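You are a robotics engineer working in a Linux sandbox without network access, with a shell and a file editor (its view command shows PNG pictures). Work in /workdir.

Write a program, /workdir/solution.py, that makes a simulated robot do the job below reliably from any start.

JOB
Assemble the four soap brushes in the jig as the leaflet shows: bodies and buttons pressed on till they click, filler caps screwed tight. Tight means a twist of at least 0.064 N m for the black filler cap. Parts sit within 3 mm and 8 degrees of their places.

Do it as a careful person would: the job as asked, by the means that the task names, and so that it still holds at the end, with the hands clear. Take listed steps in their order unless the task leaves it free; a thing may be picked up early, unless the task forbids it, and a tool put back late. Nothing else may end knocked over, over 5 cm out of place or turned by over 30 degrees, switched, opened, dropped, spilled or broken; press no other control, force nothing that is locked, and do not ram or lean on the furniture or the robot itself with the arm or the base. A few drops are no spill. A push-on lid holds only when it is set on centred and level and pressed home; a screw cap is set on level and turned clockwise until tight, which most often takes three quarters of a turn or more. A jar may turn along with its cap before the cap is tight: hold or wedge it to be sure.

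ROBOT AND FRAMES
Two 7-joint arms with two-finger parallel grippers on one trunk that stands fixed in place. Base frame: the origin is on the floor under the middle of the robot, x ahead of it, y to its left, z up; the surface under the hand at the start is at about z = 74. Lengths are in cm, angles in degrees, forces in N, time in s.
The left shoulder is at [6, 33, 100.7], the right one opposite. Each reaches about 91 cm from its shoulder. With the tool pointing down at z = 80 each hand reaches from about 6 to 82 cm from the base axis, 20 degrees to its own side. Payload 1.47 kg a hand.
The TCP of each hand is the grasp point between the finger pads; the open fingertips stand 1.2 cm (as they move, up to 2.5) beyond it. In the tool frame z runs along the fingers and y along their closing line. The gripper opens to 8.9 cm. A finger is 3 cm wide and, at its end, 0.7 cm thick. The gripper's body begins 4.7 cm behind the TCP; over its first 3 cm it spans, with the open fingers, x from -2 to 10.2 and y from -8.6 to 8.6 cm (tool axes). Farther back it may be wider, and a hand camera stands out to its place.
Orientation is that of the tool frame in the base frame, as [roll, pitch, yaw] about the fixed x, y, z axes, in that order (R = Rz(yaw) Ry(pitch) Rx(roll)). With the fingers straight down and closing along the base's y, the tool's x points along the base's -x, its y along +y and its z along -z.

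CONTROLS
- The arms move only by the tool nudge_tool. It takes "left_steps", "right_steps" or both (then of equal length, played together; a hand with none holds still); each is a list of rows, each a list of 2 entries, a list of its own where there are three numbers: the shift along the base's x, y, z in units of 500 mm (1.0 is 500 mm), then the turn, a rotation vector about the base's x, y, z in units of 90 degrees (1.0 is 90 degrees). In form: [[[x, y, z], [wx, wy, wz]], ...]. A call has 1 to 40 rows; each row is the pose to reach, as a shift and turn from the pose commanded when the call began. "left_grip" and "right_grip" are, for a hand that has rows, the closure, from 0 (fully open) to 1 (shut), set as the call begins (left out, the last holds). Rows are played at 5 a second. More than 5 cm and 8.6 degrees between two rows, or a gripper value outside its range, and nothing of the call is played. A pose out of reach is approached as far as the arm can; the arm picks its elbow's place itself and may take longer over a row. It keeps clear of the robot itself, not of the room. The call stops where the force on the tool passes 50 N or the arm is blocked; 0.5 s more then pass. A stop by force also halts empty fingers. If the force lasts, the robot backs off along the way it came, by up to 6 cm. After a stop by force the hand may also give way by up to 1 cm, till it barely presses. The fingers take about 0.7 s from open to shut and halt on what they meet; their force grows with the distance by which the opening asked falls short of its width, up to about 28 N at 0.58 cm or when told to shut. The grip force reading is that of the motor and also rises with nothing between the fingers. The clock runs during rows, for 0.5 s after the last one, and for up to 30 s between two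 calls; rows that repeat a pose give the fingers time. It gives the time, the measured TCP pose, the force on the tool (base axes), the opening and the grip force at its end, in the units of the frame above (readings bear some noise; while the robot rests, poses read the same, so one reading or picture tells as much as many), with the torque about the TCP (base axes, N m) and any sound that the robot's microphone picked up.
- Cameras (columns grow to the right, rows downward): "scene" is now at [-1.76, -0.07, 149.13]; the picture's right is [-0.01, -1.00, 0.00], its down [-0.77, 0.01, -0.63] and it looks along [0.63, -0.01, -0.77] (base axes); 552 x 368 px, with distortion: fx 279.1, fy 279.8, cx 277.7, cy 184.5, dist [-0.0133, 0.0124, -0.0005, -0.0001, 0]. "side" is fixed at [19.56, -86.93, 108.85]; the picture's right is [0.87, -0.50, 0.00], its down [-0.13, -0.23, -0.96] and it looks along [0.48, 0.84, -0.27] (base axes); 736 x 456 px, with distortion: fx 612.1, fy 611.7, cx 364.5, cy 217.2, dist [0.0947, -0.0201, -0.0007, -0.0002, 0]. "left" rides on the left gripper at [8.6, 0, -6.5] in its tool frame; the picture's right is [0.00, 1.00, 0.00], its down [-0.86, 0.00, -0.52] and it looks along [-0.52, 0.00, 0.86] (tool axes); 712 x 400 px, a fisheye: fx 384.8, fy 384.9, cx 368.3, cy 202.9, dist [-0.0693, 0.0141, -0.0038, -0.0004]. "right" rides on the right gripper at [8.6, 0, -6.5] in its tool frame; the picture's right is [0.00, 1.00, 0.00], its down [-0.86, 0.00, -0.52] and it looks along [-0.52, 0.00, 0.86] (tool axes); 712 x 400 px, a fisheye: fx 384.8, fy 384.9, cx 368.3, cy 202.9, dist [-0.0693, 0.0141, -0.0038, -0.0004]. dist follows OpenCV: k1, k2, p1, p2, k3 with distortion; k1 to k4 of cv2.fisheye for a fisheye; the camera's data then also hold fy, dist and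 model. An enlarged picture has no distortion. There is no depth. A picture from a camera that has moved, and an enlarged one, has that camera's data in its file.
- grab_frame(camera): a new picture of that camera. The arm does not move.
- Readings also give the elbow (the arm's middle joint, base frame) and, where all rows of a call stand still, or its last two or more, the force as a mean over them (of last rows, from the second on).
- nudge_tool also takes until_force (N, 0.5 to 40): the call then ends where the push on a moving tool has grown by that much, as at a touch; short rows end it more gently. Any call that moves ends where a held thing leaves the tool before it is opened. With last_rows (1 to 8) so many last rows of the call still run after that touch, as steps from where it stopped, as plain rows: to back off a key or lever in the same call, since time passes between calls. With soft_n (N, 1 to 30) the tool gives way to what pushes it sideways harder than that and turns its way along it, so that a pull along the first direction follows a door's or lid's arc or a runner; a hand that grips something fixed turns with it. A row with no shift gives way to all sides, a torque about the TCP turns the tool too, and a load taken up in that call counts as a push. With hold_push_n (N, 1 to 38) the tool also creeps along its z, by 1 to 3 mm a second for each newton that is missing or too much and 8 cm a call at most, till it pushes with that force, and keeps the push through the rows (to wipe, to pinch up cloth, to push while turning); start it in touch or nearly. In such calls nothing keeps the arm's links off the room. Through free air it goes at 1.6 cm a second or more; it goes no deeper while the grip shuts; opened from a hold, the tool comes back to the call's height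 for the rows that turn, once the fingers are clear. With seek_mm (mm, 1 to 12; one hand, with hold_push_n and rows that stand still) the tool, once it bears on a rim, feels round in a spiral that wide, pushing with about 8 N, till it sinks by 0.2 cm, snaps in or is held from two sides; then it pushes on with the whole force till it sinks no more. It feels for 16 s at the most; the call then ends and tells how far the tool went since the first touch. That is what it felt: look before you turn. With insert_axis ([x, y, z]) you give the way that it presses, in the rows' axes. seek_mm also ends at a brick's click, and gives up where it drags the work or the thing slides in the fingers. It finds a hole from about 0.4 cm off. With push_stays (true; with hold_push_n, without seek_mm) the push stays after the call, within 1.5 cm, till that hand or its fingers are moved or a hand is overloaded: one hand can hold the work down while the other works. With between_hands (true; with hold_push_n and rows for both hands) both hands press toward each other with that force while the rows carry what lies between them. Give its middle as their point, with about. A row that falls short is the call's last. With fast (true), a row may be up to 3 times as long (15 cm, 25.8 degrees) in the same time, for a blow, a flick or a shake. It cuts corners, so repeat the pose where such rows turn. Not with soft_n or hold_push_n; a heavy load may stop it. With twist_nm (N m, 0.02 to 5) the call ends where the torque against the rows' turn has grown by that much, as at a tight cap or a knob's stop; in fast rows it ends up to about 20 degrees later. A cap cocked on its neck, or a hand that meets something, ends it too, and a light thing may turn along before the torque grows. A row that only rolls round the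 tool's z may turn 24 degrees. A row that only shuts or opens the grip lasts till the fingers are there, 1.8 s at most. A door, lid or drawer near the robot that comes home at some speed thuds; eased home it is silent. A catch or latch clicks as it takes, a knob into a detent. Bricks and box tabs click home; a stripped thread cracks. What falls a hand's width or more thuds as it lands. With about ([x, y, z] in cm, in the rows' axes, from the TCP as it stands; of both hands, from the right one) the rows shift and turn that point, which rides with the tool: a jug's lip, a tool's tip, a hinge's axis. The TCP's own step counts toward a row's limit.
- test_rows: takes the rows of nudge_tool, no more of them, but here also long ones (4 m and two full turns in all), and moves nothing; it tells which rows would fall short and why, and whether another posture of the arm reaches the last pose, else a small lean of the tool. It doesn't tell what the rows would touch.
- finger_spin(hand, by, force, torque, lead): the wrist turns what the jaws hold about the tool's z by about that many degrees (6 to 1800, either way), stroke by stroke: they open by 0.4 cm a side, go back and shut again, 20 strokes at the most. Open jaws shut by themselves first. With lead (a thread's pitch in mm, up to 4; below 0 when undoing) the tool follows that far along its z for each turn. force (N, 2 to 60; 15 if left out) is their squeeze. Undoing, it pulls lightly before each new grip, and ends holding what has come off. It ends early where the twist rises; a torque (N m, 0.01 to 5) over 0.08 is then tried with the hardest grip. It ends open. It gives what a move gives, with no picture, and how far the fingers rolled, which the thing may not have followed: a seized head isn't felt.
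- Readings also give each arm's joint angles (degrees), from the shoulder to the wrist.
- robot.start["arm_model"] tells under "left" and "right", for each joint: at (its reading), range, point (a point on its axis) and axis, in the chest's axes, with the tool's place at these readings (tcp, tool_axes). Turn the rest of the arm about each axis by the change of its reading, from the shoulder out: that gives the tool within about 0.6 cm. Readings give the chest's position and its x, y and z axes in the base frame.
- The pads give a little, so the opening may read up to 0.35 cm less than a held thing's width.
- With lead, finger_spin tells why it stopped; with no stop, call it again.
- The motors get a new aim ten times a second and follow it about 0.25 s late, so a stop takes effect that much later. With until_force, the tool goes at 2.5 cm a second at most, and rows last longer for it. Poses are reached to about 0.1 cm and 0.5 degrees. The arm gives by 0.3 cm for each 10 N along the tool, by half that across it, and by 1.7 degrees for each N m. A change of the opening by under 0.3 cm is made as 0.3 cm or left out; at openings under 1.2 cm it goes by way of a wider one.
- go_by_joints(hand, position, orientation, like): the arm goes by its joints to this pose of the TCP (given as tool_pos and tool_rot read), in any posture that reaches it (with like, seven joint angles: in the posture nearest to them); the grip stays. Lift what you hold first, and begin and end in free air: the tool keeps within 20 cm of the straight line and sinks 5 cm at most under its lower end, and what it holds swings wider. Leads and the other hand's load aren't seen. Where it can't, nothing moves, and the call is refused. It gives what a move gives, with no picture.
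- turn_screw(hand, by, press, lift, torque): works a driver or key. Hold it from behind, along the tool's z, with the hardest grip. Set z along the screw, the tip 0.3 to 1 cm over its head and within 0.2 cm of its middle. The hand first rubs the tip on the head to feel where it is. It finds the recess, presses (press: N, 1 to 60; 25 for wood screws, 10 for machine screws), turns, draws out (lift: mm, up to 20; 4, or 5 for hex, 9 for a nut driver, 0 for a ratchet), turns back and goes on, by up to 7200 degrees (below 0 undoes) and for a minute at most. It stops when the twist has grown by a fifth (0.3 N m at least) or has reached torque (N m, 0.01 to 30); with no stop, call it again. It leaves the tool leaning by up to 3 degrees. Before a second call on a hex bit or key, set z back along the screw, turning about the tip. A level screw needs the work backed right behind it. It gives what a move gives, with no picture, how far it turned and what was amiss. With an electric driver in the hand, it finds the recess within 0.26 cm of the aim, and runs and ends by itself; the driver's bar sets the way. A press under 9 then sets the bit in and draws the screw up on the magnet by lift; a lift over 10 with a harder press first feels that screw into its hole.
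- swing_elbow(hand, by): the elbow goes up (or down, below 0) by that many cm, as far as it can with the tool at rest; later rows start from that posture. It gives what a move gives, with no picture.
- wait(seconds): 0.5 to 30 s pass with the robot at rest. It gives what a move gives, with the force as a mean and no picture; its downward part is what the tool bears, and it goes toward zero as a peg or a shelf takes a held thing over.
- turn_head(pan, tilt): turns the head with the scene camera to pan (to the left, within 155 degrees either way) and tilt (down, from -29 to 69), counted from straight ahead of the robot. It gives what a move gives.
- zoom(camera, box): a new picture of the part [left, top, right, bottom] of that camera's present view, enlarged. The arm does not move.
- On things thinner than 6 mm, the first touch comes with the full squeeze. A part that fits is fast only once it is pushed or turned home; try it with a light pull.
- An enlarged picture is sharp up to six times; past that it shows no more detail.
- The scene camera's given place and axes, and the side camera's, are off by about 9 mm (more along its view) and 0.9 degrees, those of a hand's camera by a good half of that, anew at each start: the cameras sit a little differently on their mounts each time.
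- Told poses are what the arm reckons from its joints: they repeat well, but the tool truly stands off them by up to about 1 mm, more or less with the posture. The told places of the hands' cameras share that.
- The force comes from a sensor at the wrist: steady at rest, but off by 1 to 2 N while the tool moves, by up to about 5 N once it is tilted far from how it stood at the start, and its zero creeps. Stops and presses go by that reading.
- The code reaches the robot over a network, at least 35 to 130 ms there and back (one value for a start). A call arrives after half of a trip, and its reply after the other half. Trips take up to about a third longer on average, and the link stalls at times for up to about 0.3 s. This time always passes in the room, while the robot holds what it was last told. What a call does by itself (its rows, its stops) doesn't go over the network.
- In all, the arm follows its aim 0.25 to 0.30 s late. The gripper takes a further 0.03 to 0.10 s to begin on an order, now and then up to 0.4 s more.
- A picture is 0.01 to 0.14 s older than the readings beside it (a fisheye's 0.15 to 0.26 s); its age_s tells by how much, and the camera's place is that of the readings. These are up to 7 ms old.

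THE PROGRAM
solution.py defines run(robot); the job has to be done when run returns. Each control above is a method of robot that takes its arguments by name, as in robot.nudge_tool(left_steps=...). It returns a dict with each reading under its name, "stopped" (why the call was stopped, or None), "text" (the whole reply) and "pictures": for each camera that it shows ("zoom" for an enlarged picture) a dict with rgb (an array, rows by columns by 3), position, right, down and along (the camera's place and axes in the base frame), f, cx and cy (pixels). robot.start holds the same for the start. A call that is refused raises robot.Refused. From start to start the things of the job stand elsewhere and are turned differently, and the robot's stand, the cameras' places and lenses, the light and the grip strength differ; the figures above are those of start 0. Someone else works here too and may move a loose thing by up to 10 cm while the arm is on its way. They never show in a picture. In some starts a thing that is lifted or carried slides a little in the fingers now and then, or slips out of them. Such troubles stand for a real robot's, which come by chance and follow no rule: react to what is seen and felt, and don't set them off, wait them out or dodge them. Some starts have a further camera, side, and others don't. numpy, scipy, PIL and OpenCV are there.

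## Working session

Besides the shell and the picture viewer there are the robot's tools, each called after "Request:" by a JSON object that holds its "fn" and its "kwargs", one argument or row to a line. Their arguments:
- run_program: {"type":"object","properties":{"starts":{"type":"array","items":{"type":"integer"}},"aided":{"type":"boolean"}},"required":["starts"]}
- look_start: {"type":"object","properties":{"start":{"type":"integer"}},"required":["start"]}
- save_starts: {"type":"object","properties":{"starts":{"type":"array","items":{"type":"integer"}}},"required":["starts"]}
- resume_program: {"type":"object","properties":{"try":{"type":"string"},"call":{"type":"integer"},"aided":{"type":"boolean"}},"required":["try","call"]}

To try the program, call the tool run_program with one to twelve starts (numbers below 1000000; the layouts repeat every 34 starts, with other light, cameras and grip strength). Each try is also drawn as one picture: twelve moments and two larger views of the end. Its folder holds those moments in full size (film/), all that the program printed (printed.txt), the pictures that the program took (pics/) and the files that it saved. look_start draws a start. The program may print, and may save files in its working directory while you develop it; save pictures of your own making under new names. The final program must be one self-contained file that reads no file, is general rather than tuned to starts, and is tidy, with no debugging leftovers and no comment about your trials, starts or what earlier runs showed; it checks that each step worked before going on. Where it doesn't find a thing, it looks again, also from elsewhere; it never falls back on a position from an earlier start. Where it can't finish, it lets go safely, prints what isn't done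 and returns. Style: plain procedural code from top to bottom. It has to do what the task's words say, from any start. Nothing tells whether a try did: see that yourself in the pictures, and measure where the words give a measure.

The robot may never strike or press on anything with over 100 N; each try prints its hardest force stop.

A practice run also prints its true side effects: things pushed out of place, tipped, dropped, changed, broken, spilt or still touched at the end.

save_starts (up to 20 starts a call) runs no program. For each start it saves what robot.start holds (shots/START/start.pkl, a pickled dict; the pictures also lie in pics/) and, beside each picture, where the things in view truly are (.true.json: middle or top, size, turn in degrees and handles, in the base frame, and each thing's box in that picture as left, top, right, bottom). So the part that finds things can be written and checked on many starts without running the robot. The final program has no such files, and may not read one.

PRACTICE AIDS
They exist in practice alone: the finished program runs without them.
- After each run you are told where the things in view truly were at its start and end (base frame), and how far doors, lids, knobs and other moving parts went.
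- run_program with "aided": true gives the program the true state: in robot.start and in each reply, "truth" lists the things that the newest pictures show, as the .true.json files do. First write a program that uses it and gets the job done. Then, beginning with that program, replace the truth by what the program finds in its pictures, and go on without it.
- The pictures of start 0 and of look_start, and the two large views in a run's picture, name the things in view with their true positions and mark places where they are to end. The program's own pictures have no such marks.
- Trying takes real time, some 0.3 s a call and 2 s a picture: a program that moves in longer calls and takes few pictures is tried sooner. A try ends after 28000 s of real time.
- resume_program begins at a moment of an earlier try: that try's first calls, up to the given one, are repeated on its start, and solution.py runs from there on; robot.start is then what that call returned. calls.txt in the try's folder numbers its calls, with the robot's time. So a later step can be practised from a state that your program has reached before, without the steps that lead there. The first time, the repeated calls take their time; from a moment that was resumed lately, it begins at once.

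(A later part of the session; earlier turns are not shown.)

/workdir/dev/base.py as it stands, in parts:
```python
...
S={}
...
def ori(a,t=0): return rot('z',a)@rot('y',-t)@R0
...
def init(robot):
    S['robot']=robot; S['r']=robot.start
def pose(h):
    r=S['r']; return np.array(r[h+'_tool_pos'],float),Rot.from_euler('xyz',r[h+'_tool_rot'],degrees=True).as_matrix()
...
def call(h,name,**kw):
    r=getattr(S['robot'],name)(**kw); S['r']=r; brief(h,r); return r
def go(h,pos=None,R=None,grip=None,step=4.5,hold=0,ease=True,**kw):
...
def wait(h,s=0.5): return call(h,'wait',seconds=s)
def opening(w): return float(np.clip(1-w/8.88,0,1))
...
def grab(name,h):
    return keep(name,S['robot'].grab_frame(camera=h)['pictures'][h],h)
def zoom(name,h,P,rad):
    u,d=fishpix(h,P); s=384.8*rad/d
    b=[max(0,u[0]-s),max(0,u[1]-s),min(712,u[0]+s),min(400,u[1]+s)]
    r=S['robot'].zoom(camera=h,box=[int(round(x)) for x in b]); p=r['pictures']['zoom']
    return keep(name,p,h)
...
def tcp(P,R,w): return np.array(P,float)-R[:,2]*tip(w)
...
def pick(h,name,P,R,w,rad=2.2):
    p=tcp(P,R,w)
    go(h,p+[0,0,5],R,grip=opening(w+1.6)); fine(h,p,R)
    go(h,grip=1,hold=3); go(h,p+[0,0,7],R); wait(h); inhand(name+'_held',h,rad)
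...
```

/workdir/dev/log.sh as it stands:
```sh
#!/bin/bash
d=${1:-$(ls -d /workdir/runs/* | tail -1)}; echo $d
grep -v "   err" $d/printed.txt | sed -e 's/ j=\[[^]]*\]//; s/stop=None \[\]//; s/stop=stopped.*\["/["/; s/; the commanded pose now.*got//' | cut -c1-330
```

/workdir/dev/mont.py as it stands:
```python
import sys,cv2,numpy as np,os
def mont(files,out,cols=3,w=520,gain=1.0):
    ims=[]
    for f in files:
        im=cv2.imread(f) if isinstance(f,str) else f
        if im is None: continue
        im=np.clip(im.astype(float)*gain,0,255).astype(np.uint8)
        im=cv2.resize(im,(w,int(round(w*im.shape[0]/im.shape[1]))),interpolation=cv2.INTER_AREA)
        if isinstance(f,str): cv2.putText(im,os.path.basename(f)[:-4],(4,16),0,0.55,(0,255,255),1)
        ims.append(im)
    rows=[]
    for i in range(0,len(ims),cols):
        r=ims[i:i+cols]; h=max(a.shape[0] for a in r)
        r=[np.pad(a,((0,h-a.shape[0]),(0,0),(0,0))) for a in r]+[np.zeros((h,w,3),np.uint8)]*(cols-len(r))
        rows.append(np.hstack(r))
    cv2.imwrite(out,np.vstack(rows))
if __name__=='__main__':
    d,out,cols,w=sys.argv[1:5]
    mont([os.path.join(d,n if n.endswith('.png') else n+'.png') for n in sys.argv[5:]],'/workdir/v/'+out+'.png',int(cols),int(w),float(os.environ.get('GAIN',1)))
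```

```bash
cd /workdir; dev/log.sh | grep -v "74.0, 76.4\|74.9, 77.3\|74.0, 75.3\|74.9, 76.[23]\]"
```

```text
/workdir/runs/007_start0
t=97.3 right p=[61.25, -10.45, 85.07] r=[-179.9, 0.4, 0.1] F=[0.3, 0.4, 0.4] T=[-0.05, 0.03, 0.0] w=1.19 ff=28.5 
t=98.0 right p=[61.11, -10.44, 84.97] r=[-180.0, -0.1, 0.1] F=[0.3, 0.2, 0.8] T=[-0.03, 0.05, 0.01] w=1.19 ff=28.0 
t=98.8 right p=[61.27, -10.43, 85.1] r=[-179.9, -0.1, 0.1] F=[0.3, 0.4, 0.4] T=[-0.06, 0.04, 0.0] w=1.19 ff=27.8 
t=99.7 right p=[61.09, -10.48, 84.91] r=[179.7, -0.1, -0.2] F=[0.5, 0.0, -0.1] T=[0.0, 0.06, 0.01] w=1.19 ff=27.1 
t=101.6 right p=[61.1, -10.46, 84.22] r=[179.8, -0.1, -0.2] F=[0.4, 0.6, 1.0] T=[-0.07, 0.02, 0.0] w=1.19 ff=27.6 ["stopped in row 7 (right hand): the force on the tool changed by as much as was asked"]
t=102.7 right p=[61.09, -10.46, 84.23] r=[179.8, -0.1, -0.2] F=[0.0, 0.5, 0.8] T=[-0.06, 0.01, 0.0] w=1.19 ff=28.2 
      pump plunger [61.1, -10.5, 81.2] 147.0 2 [80.0, 82.4]
      yellow bristle pad [61.2, -10.5, 77.4] -90.0 0 [76.1, 78.7]
t=105.0 right p=[61.13, -10.44, 84.2] r=[179.8, -0.1, -0.2] F=[-0.2, 0.3, 3.4] T=[-0.06, 0.03, -0.01] w=1.19 ff=27.5 
t=107.1 right p=[61.2, -10.41, 84.01] r=[179.9, -0.3, -0.2] F=[0.0, -0.1, 5.6] T=[-0.06, 0.03, -0.01] w=1.19 ff=28.0 
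t=109.3 right p=[61.23, -10.41, 83.81] r=[-180.0, -0.4, -0.2] F=[0.1, -0.5, 9.3] T=[-0.06, 0.11, -0.01] w=1.19 ff=28.2 
      pump plunger [61.2, -10.4, 80.7] 147.0 2 [79.5, 81.9]
      yellow bristle pad [61.2, -10.5, 77.4] -90.0 0 [76.1, 78.7]
t=111.3 right p=[61.21, -10.41, 83.83] r=[-180.0, -0.4, -0.2] F=[0.5, 0.1, 0.8] T=[-0.02, 0.07, 0.0] w=2.35 ff=0.1 
t=112.1 right p=[61.04, -10.43, 85.11] r=[179.9, 0.4, -0.2] F=[0.3, 0.0, 0.4] T=[0.01, 0.05, 0.0] w=2.35 ff=0.0 
t=113.7 right p=[61.25, -10.48, 89.52] r=[179.9, 0.1, 0.3] F=[0.3, 0.2, 0.4] T=[-0.03, 0.04, 0.0] w=2.35 ff=0.1 
t=114.7 right p=[61.25, -10.48, 89.52] r=[179.9, 0.1, 0.3] F=[0.3, 0.2, 0.7] T=[-0.03, 0.04, 0.0] w=2.35 ff=0.2 
      pump plunger [61.2, -10.4, 80.8] 147.0 2 [79.6, 82.0]
      yellow bristle pad [61.2, -10.5, 77.4] -90.0 0 [76.1, 78.7]
t=117.6 right p=[63.66, -30.51, 82.82] r=[179.8, 0.1, -0.1] F=[0.5, 0.3, 0.6] T=[-0.05, 0.06, 0.0] w=3.75 ff=0.0 
t=118.9 right p=[63.7, -30.66, 77.79] r=[-179.6, 0.0, -0.1] F=[0.4, 0.5, 0.9] T=[-0.07, 0.06, 0.0] w=3.75 ff=0.0 
t=119.7 right p=[63.7, -30.64, 77.82] r=[179.8, 0.0, -0.1] F=[0.2, 0.1, 0.9] T=[-0.01, 0.02, 0.0] w=3.75 ff=0.0 
t=121.5 right p=[63.71, -30.58, 77.8] r=[179.8, 0.0, -0.1] F=[0.4, 0.1, 1.1] T=[-0.01, 0.05, 0.0] w=2.19 ff=28.4 
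t=122.8 right p=[63.7, -30.64, 84.79] r=[179.8, 0.0, 0.0] F=[0.4, 0.2, 0.7] T=[-0.03, 0.06, 0.0] w=2.19 ff=27.6 
t=123.9 right p=[63.69, -30.65, 84.76] r=[179.8, 0.0, -0.1] F=[0.4, 0.1, 0.6] T=[-0.01, 0.06, 0.0] w=2.19 ff=27.4 
t=126.7 right p=[61.17, -10.46, 88.18] r=[-179.6, 0.0, 0.3] F=[0.4, 0.2, 0.5] T=[-0.03, 0.06, 0.0] w=2.19 ff=27.8 
t=127.6 right p=[61.21, -10.37, 85.17] r=[179.9, 0.0, 0.3] F=[0.2, 0.3, 0.7] T=[-0.04, 0.03, 0.0] w=2.19 ff=28.0 
t=128.5 right p=[61.23, -10.38, 85.21] r=[179.9, -0.1, -0.2] F=[0.4, 0.0, 0.8] T=[-0.01, 0.06, 0.0] w=2.19 ff=28.3 
t=129.4 right p=[61.17, -10.4, 84.64] r=[179.9, 0.0, -0.2] F=[0.5, 0.4, 0.6] T=[-0.05, 0.07, 0.0] w=2.19 ff=28.2 
t=130.2 right p=[61.18, -10.41, 84.66] r=[179.9, 0.0, -0.2] F=[0.4, 0.3, 0.6] T=[-0.03, 0.06, 0.0] w=2.19 ff=28.4 
t=131.2 right p=[61.18, -10.41, 84.65] r=[179.9, 0.0, -0.2] F=[0.4, 0.3, 0.5] T=[-0.04, 0.06, 0.0] w=2.19 ff=28.3 
t=133.5 right p=[61.25, -10.46, 83.88] r=[-179.9, 0.0, 0.1] F=[0.5, 0.1, 1.0] T=[-0.02, 0.06, 0.0] w=2.19 ff=27.7 ["stopped in row 9 (right hand): the force on the tool changed by as much as was asked"]
t=134.6 right p=[61.25, -10.46, 83.88] r=[-179.9, 0.0, 0.1] F=[0.4, 0.0, 0.7] T=[-0.01, 0.06, 0.0] w=2.19 ff=27.7 
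      pump plunger [61.2, -10.4, 80.8] 146.0 1 [79.6, 82.0]
      yellow bristle pad [61.2, -10.5, 77.4] -90.0 0 [76.1, 78.7]
      orange button [61.3, -10.5, 81.6] -78.0 0 [81.0, 82.3]
t=136.8 right p=[61.3, -10.43, 83.87] r=[-179.8, -0.1, 0.1] F=[-0.2, -0.2, 3.8] T=[0.02, 0.08, 0.0] w=2.19 ff=28.0 
t=139.0 right p=[61.29, -10.36, 83.84] r=[-179.8, -0.2, 0.1] F=[-1.6, -0.9, 9.4] T=[-0.04, 0.15, 0.0] w=2.19 ff=28.2 
t=141.1 right p=[61.31, -10.36, 83.65] r=[-179.7, -0.4, 0.1] F=[-1.2, -0.4, 11.5] T=[-0.01, 0.1, 0.0] w=2.19 ff=28.2 
t=143.3 right p=[61.31, -10.38, 83.21] r=[-179.6, -0.8, 0.0] F=[-0.4, -0.6, 14.3] T=[-0.06, 0.1, -0.01] w=2.19 ff=28.3 
t=145.5 right p=[61.3, -10.38, 83.18] r=[-179.5, -1.2, 0.0] F=[1.1, 0.1, 19.1] T=[-0.04, 0.06, 0.0] w=2.19 ff=27.8 
t=147.6 right p=[61.33, -10.38, 82.93] r=[-179.4, -1.4, 0.0] F=[0.3, -0.5, 22.9] T=[-0.02, 0.04, -0.01] w=2.19 ff=27.8 
t=149.8 right p=[61.35, -10.38, 82.73] r=[-179.3, -1.2, 0.0] F=[0.9, -0.2, 29.0] T=[-0.1, 0.11, 0.04] w=2.19 ff=27.6 
t=152.0 right p=[61.34, -10.37, 82.72] r=[-179.6, -1.3, 0.0] F=[0.5, -0.3, 36.4] T=[-0.13, 0.18, 0.02] w=2.19 ff=28.1 
      pump plunger [61.3, -10.4, 80.1] 147.0 1 [78.9, 81.3]
      yellow bristle pad [61.2, -10.4, 77.3] -90.0 0 [76.0, 78.7]
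      orange button [61.4, -10.4, 80.9] -73.0 1 [80.3, 81.6]
t=154.5 right p=[61.24, -10.37, 82.79] r=[-179.6, -1.1, 0.0] F=[0.6, -0.4, 0.9] T=[0.06, 0.09, 0.01] w=3.35 ff=0.1 
t=155.2 right p=[60.32, -10.64, 81.9] r=[179.8, 1.8, 0.1] F=[0.4, 1.9, 2.3] T=[0.05, 0.11, 0.01] w=3.4 ff=1.1 
t=157.4 right p=[61.17, -10.46, 88.15] r=[179.7, 0.3, 0.0] F=[0.4, 0.0, 0.4] T=[-0.02, 0.04, -0.01] w=3.4 ff=0.9 
t=158.4 right p=[61.18, -10.47, 88.15] r=[179.7, 0.3, 0.0] F=[0.5, 0.2, 0.4] T=[-0.02, 0.07, 0.01] w=3.4 ff=0.6 
      pump plunger [62.0, -10.5, 85.5] 144.0 25 [84.1, 86.9]
      yellow bristle pad [60.8, -10.4, 83.0] -91.0 25 [80.8, 85.3]
      orange button [62.3, -10.6, 86.3] -76.0 25 [85.1, 87.5]
t=160.5 right p=[45.56, -24.15, 81.86] r=[180.0, -0.1, -0.2] F=[0.6, 0.1, 0.9] T=[-0.01, 0.09, 0.0] w=3.81 ff=0.0 
t=161.9 right p=[45.67, -24.18, 76.85] r=[179.9, 0.0, -0.2] F=[0.4, 0.2, 1.1] T=[-0.03, 0.06, 0.0] w=3.81 ff=0.0 
t=162.7 right p=[45.55, -24.2, 76.86] r=[179.9, 0.0, 0.3] F=[0.4, 0.2, 0.7] T=[-0.03, 0.06, 0.0] w=3.81 ff=0.1 
t=164.4 right p=[45.55, -24.2, 76.87] r=[179.9, 0.0, 0.3] F=[0.4, 0.2, 0.7] T=[-0.02, 0.06, 0.0] w=2.16 ff=28.0 
t=165.8 right p=[45.64, -24.29, 83.96] r=[180.0, 0.1, -0.2] F=[0.4, 0.1, 0.5] T=[-0.01, 0.06, 0.0] w=2.16 ff=27.8 
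t=166.8 right p=[45.64, -24.28, 83.93] r=[180.0, 0.0, -0.2] F=[0.5, 0.0, 0.6] T=[0.0, 0.07, 0.0] w=2.16 ff=28.2 
t=170.1 right p=[71.95, -10.44, 88.14] r=[-180.0, -0.2, 80.0] F=[0.8, -0.1, 0.3] T=[0.02, 0.11, 0.0] w=2.16 ff=27.9 
t=171.8 right p=[72.05, -10.3, 85.41] r=[-179.8, 0.3, 79.9] F=[0.4, -0.2, 0.4] T=[0.03, 0.06, 0.0] w=2.16 ff=27.9 
t=173.3 right p=[71.95, -10.49, 85.0] r=[179.8, -0.3, 80.4] F=[0.5, 0.2, 0.9] T=[-0.04, 0.07, 0.01] w=2.16 ff=27.9 
t=174.1 right p=[72.05, -10.4, 84.71] r=[-179.8, 0.3, 79.9] F=[0.4, 0.1, 1.0] T=[-0.01, 0.06, 0.0] w=2.16 ff=27.6 
t=174.9 right p=[71.99, -10.36, 84.66] r=[179.8, -0.3, 80.0] F=[0.6, 0.1, 1.0] T=[0.0, 0.09, 0.0] w=2.16 ff=27.9 
t=175.9 right p=[71.98, -10.36, 84.67] r=[179.8, -0.3, 79.9] F=[0.4, 0.0, 0.9] T=[0.0, 0.05, 0.0] w=2.16 ff=28.3 
t=178.3 right p=[71.92, -10.37, 83.8] r=[-179.6, -0.3, 79.9] F=[0.4, 0.3, 2.0] T=[-0.02, 0.19, 0.0] w=2.16 ff=27.7 ["stopped in row 9 (right hand): the force on the tool changed by as much as was asked"]
t=179.3 right p=[71.95, -10.38, 83.82] r=[-179.7, -0.3, 79.9] F=[0.0, 0.3, 1.8] T=[-0.01, 0.26, 0.0] w=2.16 ff=27.3 
      yellow bristle pad [60.6, -10.2, 78.2] -91.0 3 [76.7, 79.6]
      black filler cap [72.0, -10.4, 81.7] 62.0 3 [80.9, 82.5]
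t=196.6 right p=[72.1, -10.41, 83.65] r=[177.6, -1.4, 78.8] F=[-0.6, -1.8, 8.3] T=[0.02, 0.2, -0.01] w=2.16 ff=27.8 stop=None ['the right tool went since the first touch: [0.11, 0.0, -0.14]']
      yellow bristle pad [61.0, -10.4, 77.4] -90.0 0 [76.1, 78.7]
      black filler cap [72.2, -10.4, 81.5] 61.0 0 [80.8, 82.3]
t=198.2 right p=[72.09, -10.33, 83.62] r=[178.0, -1.5, 50.0] F=[-0.9, 0.0, 6.0] T=[0.0, 0.07, 0.01] w=2.16 ff=28.3 
      black filler cap [72.2, -10.4, 81.5] 32.0 0 [80.8, 82.2]
t=199.9 right p=[72.07, -10.29, 83.59] r=[178.2, -1.6, 19.9] F=[0.1, 0.1, 5.1] T=[-0.02, 0.08, 0.01] w=2.16 ff=27.7 
      black filler cap [72.2, -10.4, 81.5] 2.0 0 [80.8, 82.2]
t=201.5 right p=[72.1, -10.25, 83.57] r=[178.4, -1.6, -10.0] F=[0.0, 0.9, 5.0] T=[0.0, 0.06, 0.01] w=2.16 ff=27.8 
      black filler cap [72.2, -10.4, 81.5] -28.0 0 [80.8, 82.2]
t=203.1 right p=[72.06, -10.26, 83.54] r=[178.5, -1.7, -40.1] F=[0.8, 0.5, 4.8] T=[-0.04, 0.15, 0.01] w=2.16 ff=27.9 
      black filler cap [72.1, -10.5, 81.5] -58.0 0 [80.7, 82.2]
t=204.9 right p=[72.06, -10.3, 83.53] r=[178.6, -1.4, -70.3] F=[0.9, 0.8, 4.4] T=[-0.05, 0.1, 0.0] w=2.16 ff=27.5 
      black filler cap [72.1, -10.5, 81.4] -88.0 0 [80.7, 82.1]
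t=206.5 right p=[72.08, -10.32, 83.5] r=[178.7, -1.4, -100.3] F=[1.8, -0.1, 3.9] T=[-0.06, 0.14, 0.01] w=2.16 ff=27.6 
      black filler cap [72.0, -10.5, 81.4] -118.0 0 [80.7, 82.1]
t=207.6 right p=[72.08, -10.31, 83.5] r=[178.7, -1.3, -100.3] F=[1.4, -0.3, 4.1] T=[-0.04, 0.11, 0.01] w=2.16 ff=28.0 
```

```bash
cd /workdir; cat >> dev/base.py <<'EOF'
def down(h,d,f=3,step=0.15,**kw):
    p,R=pose(h); return go(h,p-[0,0,d],R,until_force=f,step=step,ease=False,**kw)
def truth(h,*names):
    r=S['robot'].grab_frame(camera=h); T=[t for t in r['truth'] if any(n in t['name'] for n in names) and t['centre'][2]>77]
    print('     ',[(t['name'][-7:],t['centre'],t['yaw'],t['tilt'],t['foot_top_z']) for t in T]); return T
EOF
cat > dev/e5.py <<'EOF'
def run(robot):
    init(robot); V=ori(0); up=np.array([0,0,1.]); h='right'
    Y=-10.47; X=61.2
    p=tcp([X,Y,80.3+1.7],V,1.2); go(h,p+up*0.3,V)
    down(h,1.5,2); truth(h,'yellow','plunger')
    for s in(-1,-1,1,1):
        rows=[[[0,0,0],[0,0,s*6*(k+1)/90]] for k in range(5)]
        call(h,'nudge_tool',right_steps=rows,hold_push_n=2,soft_n=1)
    truth(h,'yellow','plunger')
    go(h,grip=opening(2.4),hold=1); go(h,pose(h)[0]+up*3,V); go(h,p+up*3,V,grip=0.97); zoom('pl_in',h,[61,Y,81],2); T=truth(h,'yellow','plunger')
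    go(h,[X,Y,T[0]['foot_top_z'][1]+2.46+0.3],V)
    for f in(3,6,10,15,22,30,38):
        down(h,2,f,0.1)
    truth(h,'yellow','plunger')
    go(h,pose(h)[0]+up*3,V); go(h,p+up*5,V); zoom('pl_in2',h,[61,Y,81],2); T=truth(h,'yellow','plunger')
    X,Y,_=T[0]['centre']
    pick(h,'button',[63.7,-30.6,74.9+0.45],V,2.2)
    p=tcp([X,Y,80.3+0.45],V,2.2); go(h,p+up*4,V); go(h,p+up*1.3,V)
    down(h,2); truth(h,'yellow','button','plunger')
    go(h,grip=opening(3.0),hold=1); go(h,pose(h)[0]+up*2.5,V); go(h,grip=0.97,hold=1); go(h,p+up*1.5,V)
    for f in(3,10,16,22,30,38):
        r=down(h,2,f,0.1)
        if 'heard' in r['text']: break
    truth(h,'yellow','button','plunger')
    go(h,pose(h)[0]+up*3,V); go(h,p+up*5,V); zoom('bt_in',h,[61,Y,81],2); truth(h,'yellow','button','plunger')
    go(h,[50,-35,92],V)
    h='left'; go(h,[55,15,100],ori(-170)); go(h,[66,5,98],ori(-170,-28)); wait(h); grab('leaf',h)
    for n,P in dict(s4=[94,-13,92],s5=[89,17,80.5],s6=[89,7,80.5],s7=[89,-3,80.5]).items(): zoom(n,h,P,5)
EOF
cat dev/base.py dev/e5.py > solution.py
```

```text
(no output)
```

Request:
{"fn": "resume_program", "kwargs": {
  "try": "006_start0",
  "call": 63,
  "aided": true
}}

```text
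start 0: the program ran to its end; ended at 180 s after 60 calls; force stops 1, the hardest at 51 N; side effects: none; picture: runs/008_start0/film.png
truly, at the start (base frame, cm): green bristle pad middle [73.7, -34.1, 76.2], turned -24.0 degrees; pump plunger middle [50.6, -16.6, 75.2], turned 159.0 degrees; blue bristle pad middle [78.1, -19.2, 76.2], turned 55.0 degrees; pump plunger middle [45.1, -34.1, 75.2], turned 147.0 degrees; pink bristle pad middle [77.1, -44.0, 75.8], turned -80.0 degrees; pump plunger middle [66.7, -21.4, 76.1], turned -47.0 degrees; yellow bristle pad middle [73.5, -25.8, 76.2], turned -90.0 degrees; pump plunger middle [51.1, -38.7, 75.2], turned 87.0 degrees; green brush body middle [56.2, 31.4, 76.3], turned 92.0 degrees; orange button middle [53.5, -21.0, 74.6], turned -102.0 degrees; black filler cap middle [58.0, -20.0, 75.6], turned -90.0 degrees; blue brush body middle [66.3, 18.7, 76.3], turned -90.0 degrees; orange button middle [63.7, -30.6, 75.5], turned -78.0 degrees; black filler cap middle [45.6, -24.2, 74.7], turned -16.0 degrees; pink brush body middle [66.3, 36.7, 76.3], turned -90.0 degrees; orange button middle [63.4, -22.3, 75.5], turned 5.0 degrees
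truly, at the end (base frame, cm): green bristle pad middle [73.8, -34.1, 76.2], turned -24.0 degrees; pump plunger middle [50.6, -16.6, 75.2], turned 159.0 degrees; blue bristle pad middle [78.1, -19.2, 76.2], turned 55.0 degrees; pump plunger middle [61.3, -10.3, 79.9], turned 146.0 degrees; pink bristle pad middle [77.2, -44.0, 75.7], turned -80.0 degrees; pump plunger middle [66.7, -21.4, 76.1], turned -47.0 degrees; yellow bristle pad middle [61.2, -10.2, 77.4], turned -90.0 degrees; pump plunger middle [51.1, -38.7, 75.2], turned 87.0 degrees; green brush body middle [56.3, 31.4, 76.3], turned 92.0 degrees; orange button middle [53.5, -21.0, 74.6], turned -102.0 degrees; black filler cap middle [58.0, -20.0, 75.6], turned -90.0 degrees; blue brush body middle [66.4, 18.7, 76.3], turned -90.0 degrees; orange button middle [61.2, -10.2, 80.9], turned -77.0 degrees; black filler cap middle [45.6, -24.2, 74.7], turned -16.0 degrees; pink brush body middle [66.4, 36.7, 76.3], turned -90.0 degrees; orange button middle [63.4, -22.3, 75.5], turned 5.0 degrees
est at 51 N', "stopped in row 17 (right hand): the force on the tool changed by as much as was asked; the commanded pose now lies on the row's line, as far along as the tool got"]
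   err [-0.05  0.03  1.88] [ 0.   0.1 -0.1]
      [('plunger', [61.3, -10.3, 79.9], 146.0, 5, [78.7, 81.2]), ('tle pad', [61.3, -10.2, 77.4], -90.0, 0, [76.1, 78.7]), (' button', [61.2, -10.2, 80.9], -76.0, 0, [80.2, 81.5])]
t=167.2 right p=[61.29, -10.27, 86.87] r=[179.7, 0.3, 0.3] F=[0.0, 0.0, 0.7] T=[-0.01, 0.01, 0.0] w=0.19 ff=0.2 j=[30.7, 30.5, -10.3, 92.2, 6.0, 58.1, 18.4] stop=stopped in row 1 (right hand): the held thing left the tool; the commanded pose is now the measured one ['stops so far: 1, the hardest at 51 N', 'stopped in row 1 (right hand): the held thing left the tool; the commanded pose is now the measured one']
   err [-0.07 -0.15 -0.1 ] [-0.3  0.3  0.3]
t=168.0 right p=[61.29, -10.22, 88.23] r=[179.8, 0.1, 0.1] F=[0.2, -0.1, 0.7] T=[0.01, 0.0, -0.01] w=0.19 ff=0.1 j=[30.8, 29.5, -10.4, 91.5, 5.7, 59.6, 18.8] stop=None ['stops so far: 1, the hardest at 51 N']
   err [-0.01 -0.02 -0.05] [-0.2  0.1  0.1]
      [('plunger', [61.3, -10.3, 79.9], 146.0, 5, [78.7, 81.2]), ('tle pad', [61.2, -10.2, 77.4], -90.0, 0, [76.1, 78.7]), (' button', [61.2, -10.2, 80.9], -77.0, 0, [80.2, 81.5])]
t=170.5 right p=[49.97, -34.99, 92.05] r=[180.0, -0.2, -0.2] F=[0.6, 0.0, 0.8] T=[0.0, 0.09, 0.0] w=0.19 ff=0.0 j=[17.6, -2.8, -20.0, 128.0, -1.2, 54.5, -1.5] stop=None ['stops so far: 1, the hardest at 51 N']
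   err [-0.03  0.01  0.05] [-0.  -0.2 -0.2]
t=175.1 left p=[54.21, 18.24, 98.73] r=[-179.9, -0.1, -142.7] F=[-0.5, -0.2, -0.1] T=[0.01, -0.05, 0.01] w=4.64 ff=0.0 j=[13.3, 5.7, 3.9, 106.7, -0.3, 67.5, -125.5] stop=None ['stops so far: 1, the hardest at 51 N']
t=176.6 left p=[55.04, 15.04, 100.04] r=[-179.8, -0.1, -169.9] F=[-0.3, -0.2, 0.2] T=[0.02, -0.03, 0.0] w=4.64 ff=0.1 j=[13.7, 9.0, 6.9, 100.5, -0.9, 70.6, -149.1] stop=None ['stops so far: 1, the hardest at 51 N']
   err [0.04 0.04 0.04] [-0.21  0.06  0.1 ]
t=178.4 left p=[65.96, 4.98, 98.01] r=[179.7, 28.2, -170.0] F=[-0.4, -0.2, 0.0] T=[0.03, -0.05, 0.03] w=4.64 ff=0.0 j=[25.5, 22.4, 4.8, 93.7, -28.2, 45.3, -123.5] stop=None ['stops so far: 1, the hardest at 51 N']
   err [-0.04 -0.02  0.01] [ 0.3  -0.15  0.14]
t=179.4 left p=[65.96, 5.0, 97.98] r=[179.8, 28.2, -170.0] F=[-0.4, -0.6, 0.0] T=[0.08, -0.03, 0.06] w=4.64 ff=0.0 j=[25.4, 22.4, 4.9, 93.7, -28.2, 45.2, -123.5] stop=None ['stops so far: 1, the hardest at 51 N']
```

```bash
cd /workdir; dev/log.sh | sed 's/\["stopped in row \([0-9]*\) (right hand): the force on the tool changed by as much as was asked"/[F-stop \1/' | cut -c1-250; d=$(ls -d runs/* | tail -1); GAIN=1.4 python3 dev/mont.py $d a 4 400 s4 s5 s6 s7 pl_in pl_in2 bt_in
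```

```text
/workdir/runs/008_start0
t=97.3 right p=[61.27, -10.44, 84.9] r=[-179.9, 0.3, 0.1] F=[0.3, 0.4, 0.6] T=[-0.04, 0.03, 0.0] w=1.19 ff=28.5 
t=99.1 right p=[61.27, -10.44, 84.22] r=[-179.9, 0.4, 0.1] F=[0.2, 0.4, 0.8] T=[-0.04, -0.01, 0.0] w=1.19 ff=28.0 [F-stop 6]
      [('plunger', [61.2, -10.5, 81.2], 147.0, 2, [80.0, 82.4]), ('tle pad', [61.2, -10.5, 77.4], -90.0, 0, [76.1, 78.7])]
t=100.7 right p=[61.26, -10.39, 84.15] r=[179.8, 0.3, -29.9] F=[-0.3, 0.0, 2.8] T=[-0.09, 0.04, 0.0] w=1.19 ff=28.0 
t=102.3 right p=[61.26, -10.39, 84.06] r=[179.8, 0.5, -59.8] F=[0.1, 0.2, 2.4] T=[-0.02, 0.05, -0.01] w=1.19 ff=27.6 
t=103.8 right p=[61.24, -10.43, 84.03] r=[179.7, 0.3, -30.1] F=[0.4, 0.1, 0.8] T=[-0.07, 0.02, -0.02] w=1.19 ff=28.1 
t=105.4 right p=[61.21, -10.41, 84.0] r=[179.8, 0.5, 0.1] F=[0.1, 0.2, 1.1] T=[-0.05, 0.05, 0.0] w=1.19 ff=27.7 
      [('plunger', [61.2, -10.4, 80.9], 147.0, 2, [79.7, 82.1]), ('tle pad', [61.2, -10.5, 77.4], -89.0, 0, [76.1, 78.7])]
t=106.6 right p=[61.31, -10.4, 84.0] r=[179.8, 0.5, 0.1] F=[0.3, 0.3, 0.8] T=[-0.04, 0.04, 0.0] w=2.35 ff=0.1 
t=107.5 right p=[61.29, -10.45, 86.99] r=[-179.7, 0.0, 0.1] F=[0.3, 0.1, 0.8] T=[-0.01, 0.03, 0.0] w=2.35 ff=0.0 
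t=108.8 right p=[61.21, -10.44, 87.47] r=[179.8, 0.0, 0.1] F=[0.4, 0.3, 0.7] T=[-0.04, 0.06, 0.0] w=0.16 ff=0.1 
      [('plunger', [61.2, -10.4, 80.9], 147.0, 2, [79.7, 82.2]), ('tle pad', [61.2, -10.5, 77.4], -89.0, 0, [76.1, 78.7])]
t=110.5 right p=[61.24, -10.47, 85.14] r=[179.9, -0.2, -0.4] F=[0.3, 0.2, 0.8] T=[-0.02, 0.04, 0.0] w=0.16 ff=0.0 
t=112.7 right p=[61.26, -10.49, 84.6] r=[179.9, -0.2, -0.4] F=[0.4, 0.2, 1.8] T=[-0.03, 0.05, 0.0] w=0.16 ff=0.1 [F-stop 8]
t=114.9 right p=[61.28, -10.4, 84.46] r=[-179.9, 0.1, -0.3] F=[0.1, 1.0, 2.1] T=[-0.07, 0.0, 0.0] w=0.11 ff=0.1 [F-stop 8]
t=117.5 right p=[61.29, -10.41, 84.41] r=[-179.8, -0.1, -0.3] F=[0.3, 0.5, 1.3] T=[-0.06, 0.04, 0.0] w=0.19 ff=0.5 [F-stop 10]
t=121.3 right p=[61.31, -10.44, 84.05] r=[-179.6, -0.5, -0.4] F=[0.6, 0.2, 1.9] T=[-0.06, 0.03, 0.0] w=0.0 ff=21.4 [F-stop 16]
t=126.3 right p=[61.3, -10.45, 83.58] r=[-179.9, -0.4, -0.5] F=[-0.2, -0.4, 3.9] T=[-0.05, 0.07, 0.0] w=0.0 ff=22.8 [F-stop 21]
t=131.1 right p=[61.46, -10.34, 83.5] r=[-179.5, -0.9, -0.5] F=[-9.4, -4.1, 30.4] T=[-0.11, 0.4, 0.0] w=0.0 ff=22.2 
t=134.2 right p=[61.6, -10.32, 83.57] r=[-179.5, -0.2, -0.3] F=[-1.9, -0.8, 5.8] T=[-0.07, 0.15, 0.01] w=0.0 ff=10.8 stop=stopped in row 13 (right hand): the force on the tool passed its limit at 51 N (the readings are from after the stop); the comma
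      [('plunger', [61.3, -10.2, 79.9], 146.0, 7, [78.6, 81.2]), ('tle pad', [61.3, -10.2, 77.4], -90.0, 0, [76.1, 78.7])]
t=135.2 right p=[61.63, -10.31, 86.43] r=[-179.9, -0.2, -0.1] F=[0.2, 0.1, 0.9] T=[-0.01, 0.03, 0.0] w=0.19 ff=0.1 stop=stopped in row 1 (right hand): the held thing left the tool; the commanded pose is now the measured one ['stops so far: 1, the har
t=135.9 right p=[61.17, -10.49, 89.35] r=[-179.9, -0.1, -0.1] F=[0.4, 0.1, -0.2] T=[-0.02, 0.07, 0.0] w=0.19 ff=0.0 stop=None ['stops so far: 1, the hardest at 51 N']
      [('plunger', [61.3, -10.2, 79.9], 146.0, 7, [78.6, 81.2]), ('tle pad', [61.2, -10.2, 77.4], -90.0, 0, [76.1, 78.7])]
t=138.0 right p=[63.78, -30.59, 83.05] r=[-179.8, -0.1, 0.1] F=[0.4, 0.5, 0.6] T=[-0.08, 0.05, 0.0] w=3.81 ff=0.0 stop=None ['stops so far: 1, the hardest at 51 N']
t=139.4 right p=[63.69, -30.62, 77.82] r=[179.6, 0.3, 0.1] F=[0.4, 0.1, 0.9] T=[-0.02, 0.06, 0.0] w=3.81 ff=0.0 stop=None ['stops so far: 1, the hardest at 51 N']
t=140.1 right p=[63.65, -30.62, 77.94] r=[-179.9, -0.2, 0.0] F=[0.2, 0.3, 0.5] T=[-0.06, 0.03, 0.0] w=3.81 ff=0.0 stop=None ['stops so far: 1, the hardest at 51 N']
t=142.5 right p=[63.66, -30.6, 77.93] r=[-179.8, -0.2, 0.1] F=[-0.3, 0.4, 2.6] T=[-0.05, 0.07, 0.01] w=2.19 ff=28.0 stop=None ['stops so far: 1, the hardest at 51 N']
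t=143.9 right p=[63.63, -30.57, 84.81] r=[-179.9, -0.2, 0.0] F=[0.3, 0.2, 0.4] T=[-0.03, 0.03, 0.0] w=2.19 ff=28.0 stop=None ['stops so far: 1, the hardest at 51 N']
t=144.9 right p=[63.65, -30.56, 84.79] r=[-179.9, -0.2, 0.1] F=[0.2, 0.2, 0.3] T=[-0.03, 0.02, 0.0] w=2.19 ff=28.2 stop=None ['stops so far: 1, the hardest at 51 N']
t=146.9 right p=[61.31, -10.16, 87.33] r=[179.7, 0.3, 0.0] F=[0.5, 0.3, 0.8] T=[-0.04, 0.07, 0.0] w=2.19 ff=27.6 stop=None ['stops so far: 1, the hardest at 51 N']
t=147.9 right p=[61.29, -10.27, 84.51] r=[-179.8, -0.2, -0.5] F=[0.3, 0.0, 0.5] T=[0.0, 0.05, 0.0] w=2.19 ff=27.7 stop=None ['stops so far: 1, the hardest at 51 N']
t=150.3 right p=[61.2, -10.3, 83.47] r=[-179.8, -0.2, -0.5] F=[-0.2, -0.3, 1.1] T=[0.0, 0.07, 0.0] w=2.19 ff=27.8 stop=stopped in row 10 (right hand): the force on the tool changed by as much as was asked"]
      [('plunger', [61.3, -10.4, 79.9], 147.0, 7, [78.7, 81.2]), ('tle pad', [61.3, -10.4, 77.4], -90.0, 1, [76.1, 78.7]), (' button', [61.3, -10.3, 81.1], -78.0, 3, [80.4, 81.8])]
t=151.6 right p=[61.29, -10.3, 83.46] r=[-179.8, -0.2, -0.5] F=[0.4, 0.0, 0.7] T=[0.01, 0.06, 0.0] w=3.0 ff=0.1 stop=None ['stops so far: 1, the hardest at 51 N']
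t=152.3 right p=[61.26, -10.26, 85.9] r=[-179.9, 0.1, 0.3] F=[0.2, -0.4, 0.6] T=[0.05, 0.03, 0.0] w=3.0 ff=0.0 stop=None ['stops so far: 1, the hardest at 51 N']
t=153.5 right p=[61.28, -10.26, 85.99] r=[-179.9, 0.0, 0.3] F=[0.6, -0.1, 0.7] T=[0.02, 0.08, 0.0] w=0.19 ff=0.0 stop=None ['stops so far: 1, the hardest at 51 N']
t=154.2 right p=[61.32, -10.27, 84.75] r=[-179.9, 0.1, -0.2] F=[0.8, 0.0, 0.6] T=[0.0, 0.13, 0.0] w=0.19 ff=0.1 stop=None ['stops so far: 1, the hardest at 51 N']
t=156.7 right p=[61.35, -10.27, 84.11] r=[-179.9, 0.0, -0.2] F=[0.6, 0.0, 1.2] T=[0.03, 0.08, 0.01] w=0.0 ff=21.7 stop=stopped in row 10 (right hand): the force on the tool changed by as much as was asked"]
t=159.2 right p=[61.42, -10.19, 84.1] r=[179.7, 0.3, -0.3] F=[-0.1, -0.2, 2.1] T=[-0.03, 0.07, 0.0] w=0.0 ff=21.9 stop=stopped in row 10 (right hand): the force on the tool changed by as much as was asked"]
t=162.4 right p=[61.41, -10.15, 84.09] r=[179.9, -0.1, -0.2] F=[-0.6, -0.2, 3.9] T=[-0.04, 0.06, -0.01] w=0.0 ff=21.8 stop=stopped in row 13 (right hand): the force on the tool changed by as much as was asked"]
t=166.4 right p=[61.36, -10.12, 83.97] r=[179.9, 0.0, -0.3] F=[-0.3, -0.5, 2.4] T=[-0.02, 0.08, 0.0] w=0.0 ff=21.8 stop=stopped in row 17 (right hand): the force on the tool changed by as much as was asked"]
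      [('plunger', [61.3, -10.3, 79.9], 146.0, 5, [78.7, 81.2]), ('tle pad', [61.3, -10.2, 77.4], -90.0, 0, [76.1, 78.7]), (' button', [61.2, -10.2, 80.9], -76.0, 0, [80.2, 81.5])]
t=167.2 right p=[61.29, -10.27, 86.87] r=[179.7, 0.3, 0.3] F=[0.0, 0.0, 0.7] T=[-0.01, 0.01, 0.0] w=0.19 ff=0.2 stop=stopped in row 1 (right hand): the held thing left the tool; the commanded pose is now the measured one ['stops so far: 1, the hardes
t=168.0 right p=[61.29, -10.22, 88.23] r=[179.8, 0.1, 0.1] F=[0.2, -0.1, 0.7] T=[0.01, 0.0, -0.01] w=0.19 ff=0.1 stop=None ['stops so far: 1, the hardest at 51 N']
      [('plunger', [61.3, -10.3, 79.9], 146.0, 5, [78.7, 81.2]), ('tle pad', [61.2, -10.2, 77.4], -90.0, 0, [76.1, 78.7]), (' button', [61.2, -10.2, 80.9], -77.0, 0, [80.2, 81.5])]
t=170.5 right p=[49.97, -34.99, 92.05] r=[180.0, -0.2, -0.2] F=[0.6, 0.0, 0.8] T=[0.0, 0.09, 0.0] w=0.19 ff=0.0 stop=None ['stops so far: 1, the hardest at 51 N']
t=175.1 left p=[54.21, 18.24, 98.73] r=[-179.9, -0.1, -142.7] F=[-0.5, -0.2, -0.1] T=[0.01, -0.05, 0.01] w=4.64 ff=0.0 stop=None ['stops so far: 1, the hardest at 51 N']
t=176.6 left p=[55.04, 15.04, 100.04] r=[-179.8, -0.1, -169.9] F=[-0.3, -0.2, 0.2] T=[0.02, -0.03, 0.0] w=4.64 ff=0.1 stop=None ['stops so far: 1, the hardest at 51 N']
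t=178.4 left p=[65.96, 4.98, 98.01] r=[179.7, 28.2, -170.0] F=[-0.4, -0.2, 0.0] T=[0.03, -0.05, 0.03] w=4.64 ff=0.0 stop=None ['stops so far: 1, the hardest at 51 N']
t=179.4 left p=[65.96, 5.0, 97.98] r=[179.8, 28.2, -170.0] F=[-0.4, -0.6, 0.0] T=[0.08, -0.03, 0.06] w=4.64 ff=0.0 stop=None ['stops so far: 1, the hardest at 51 N']
```

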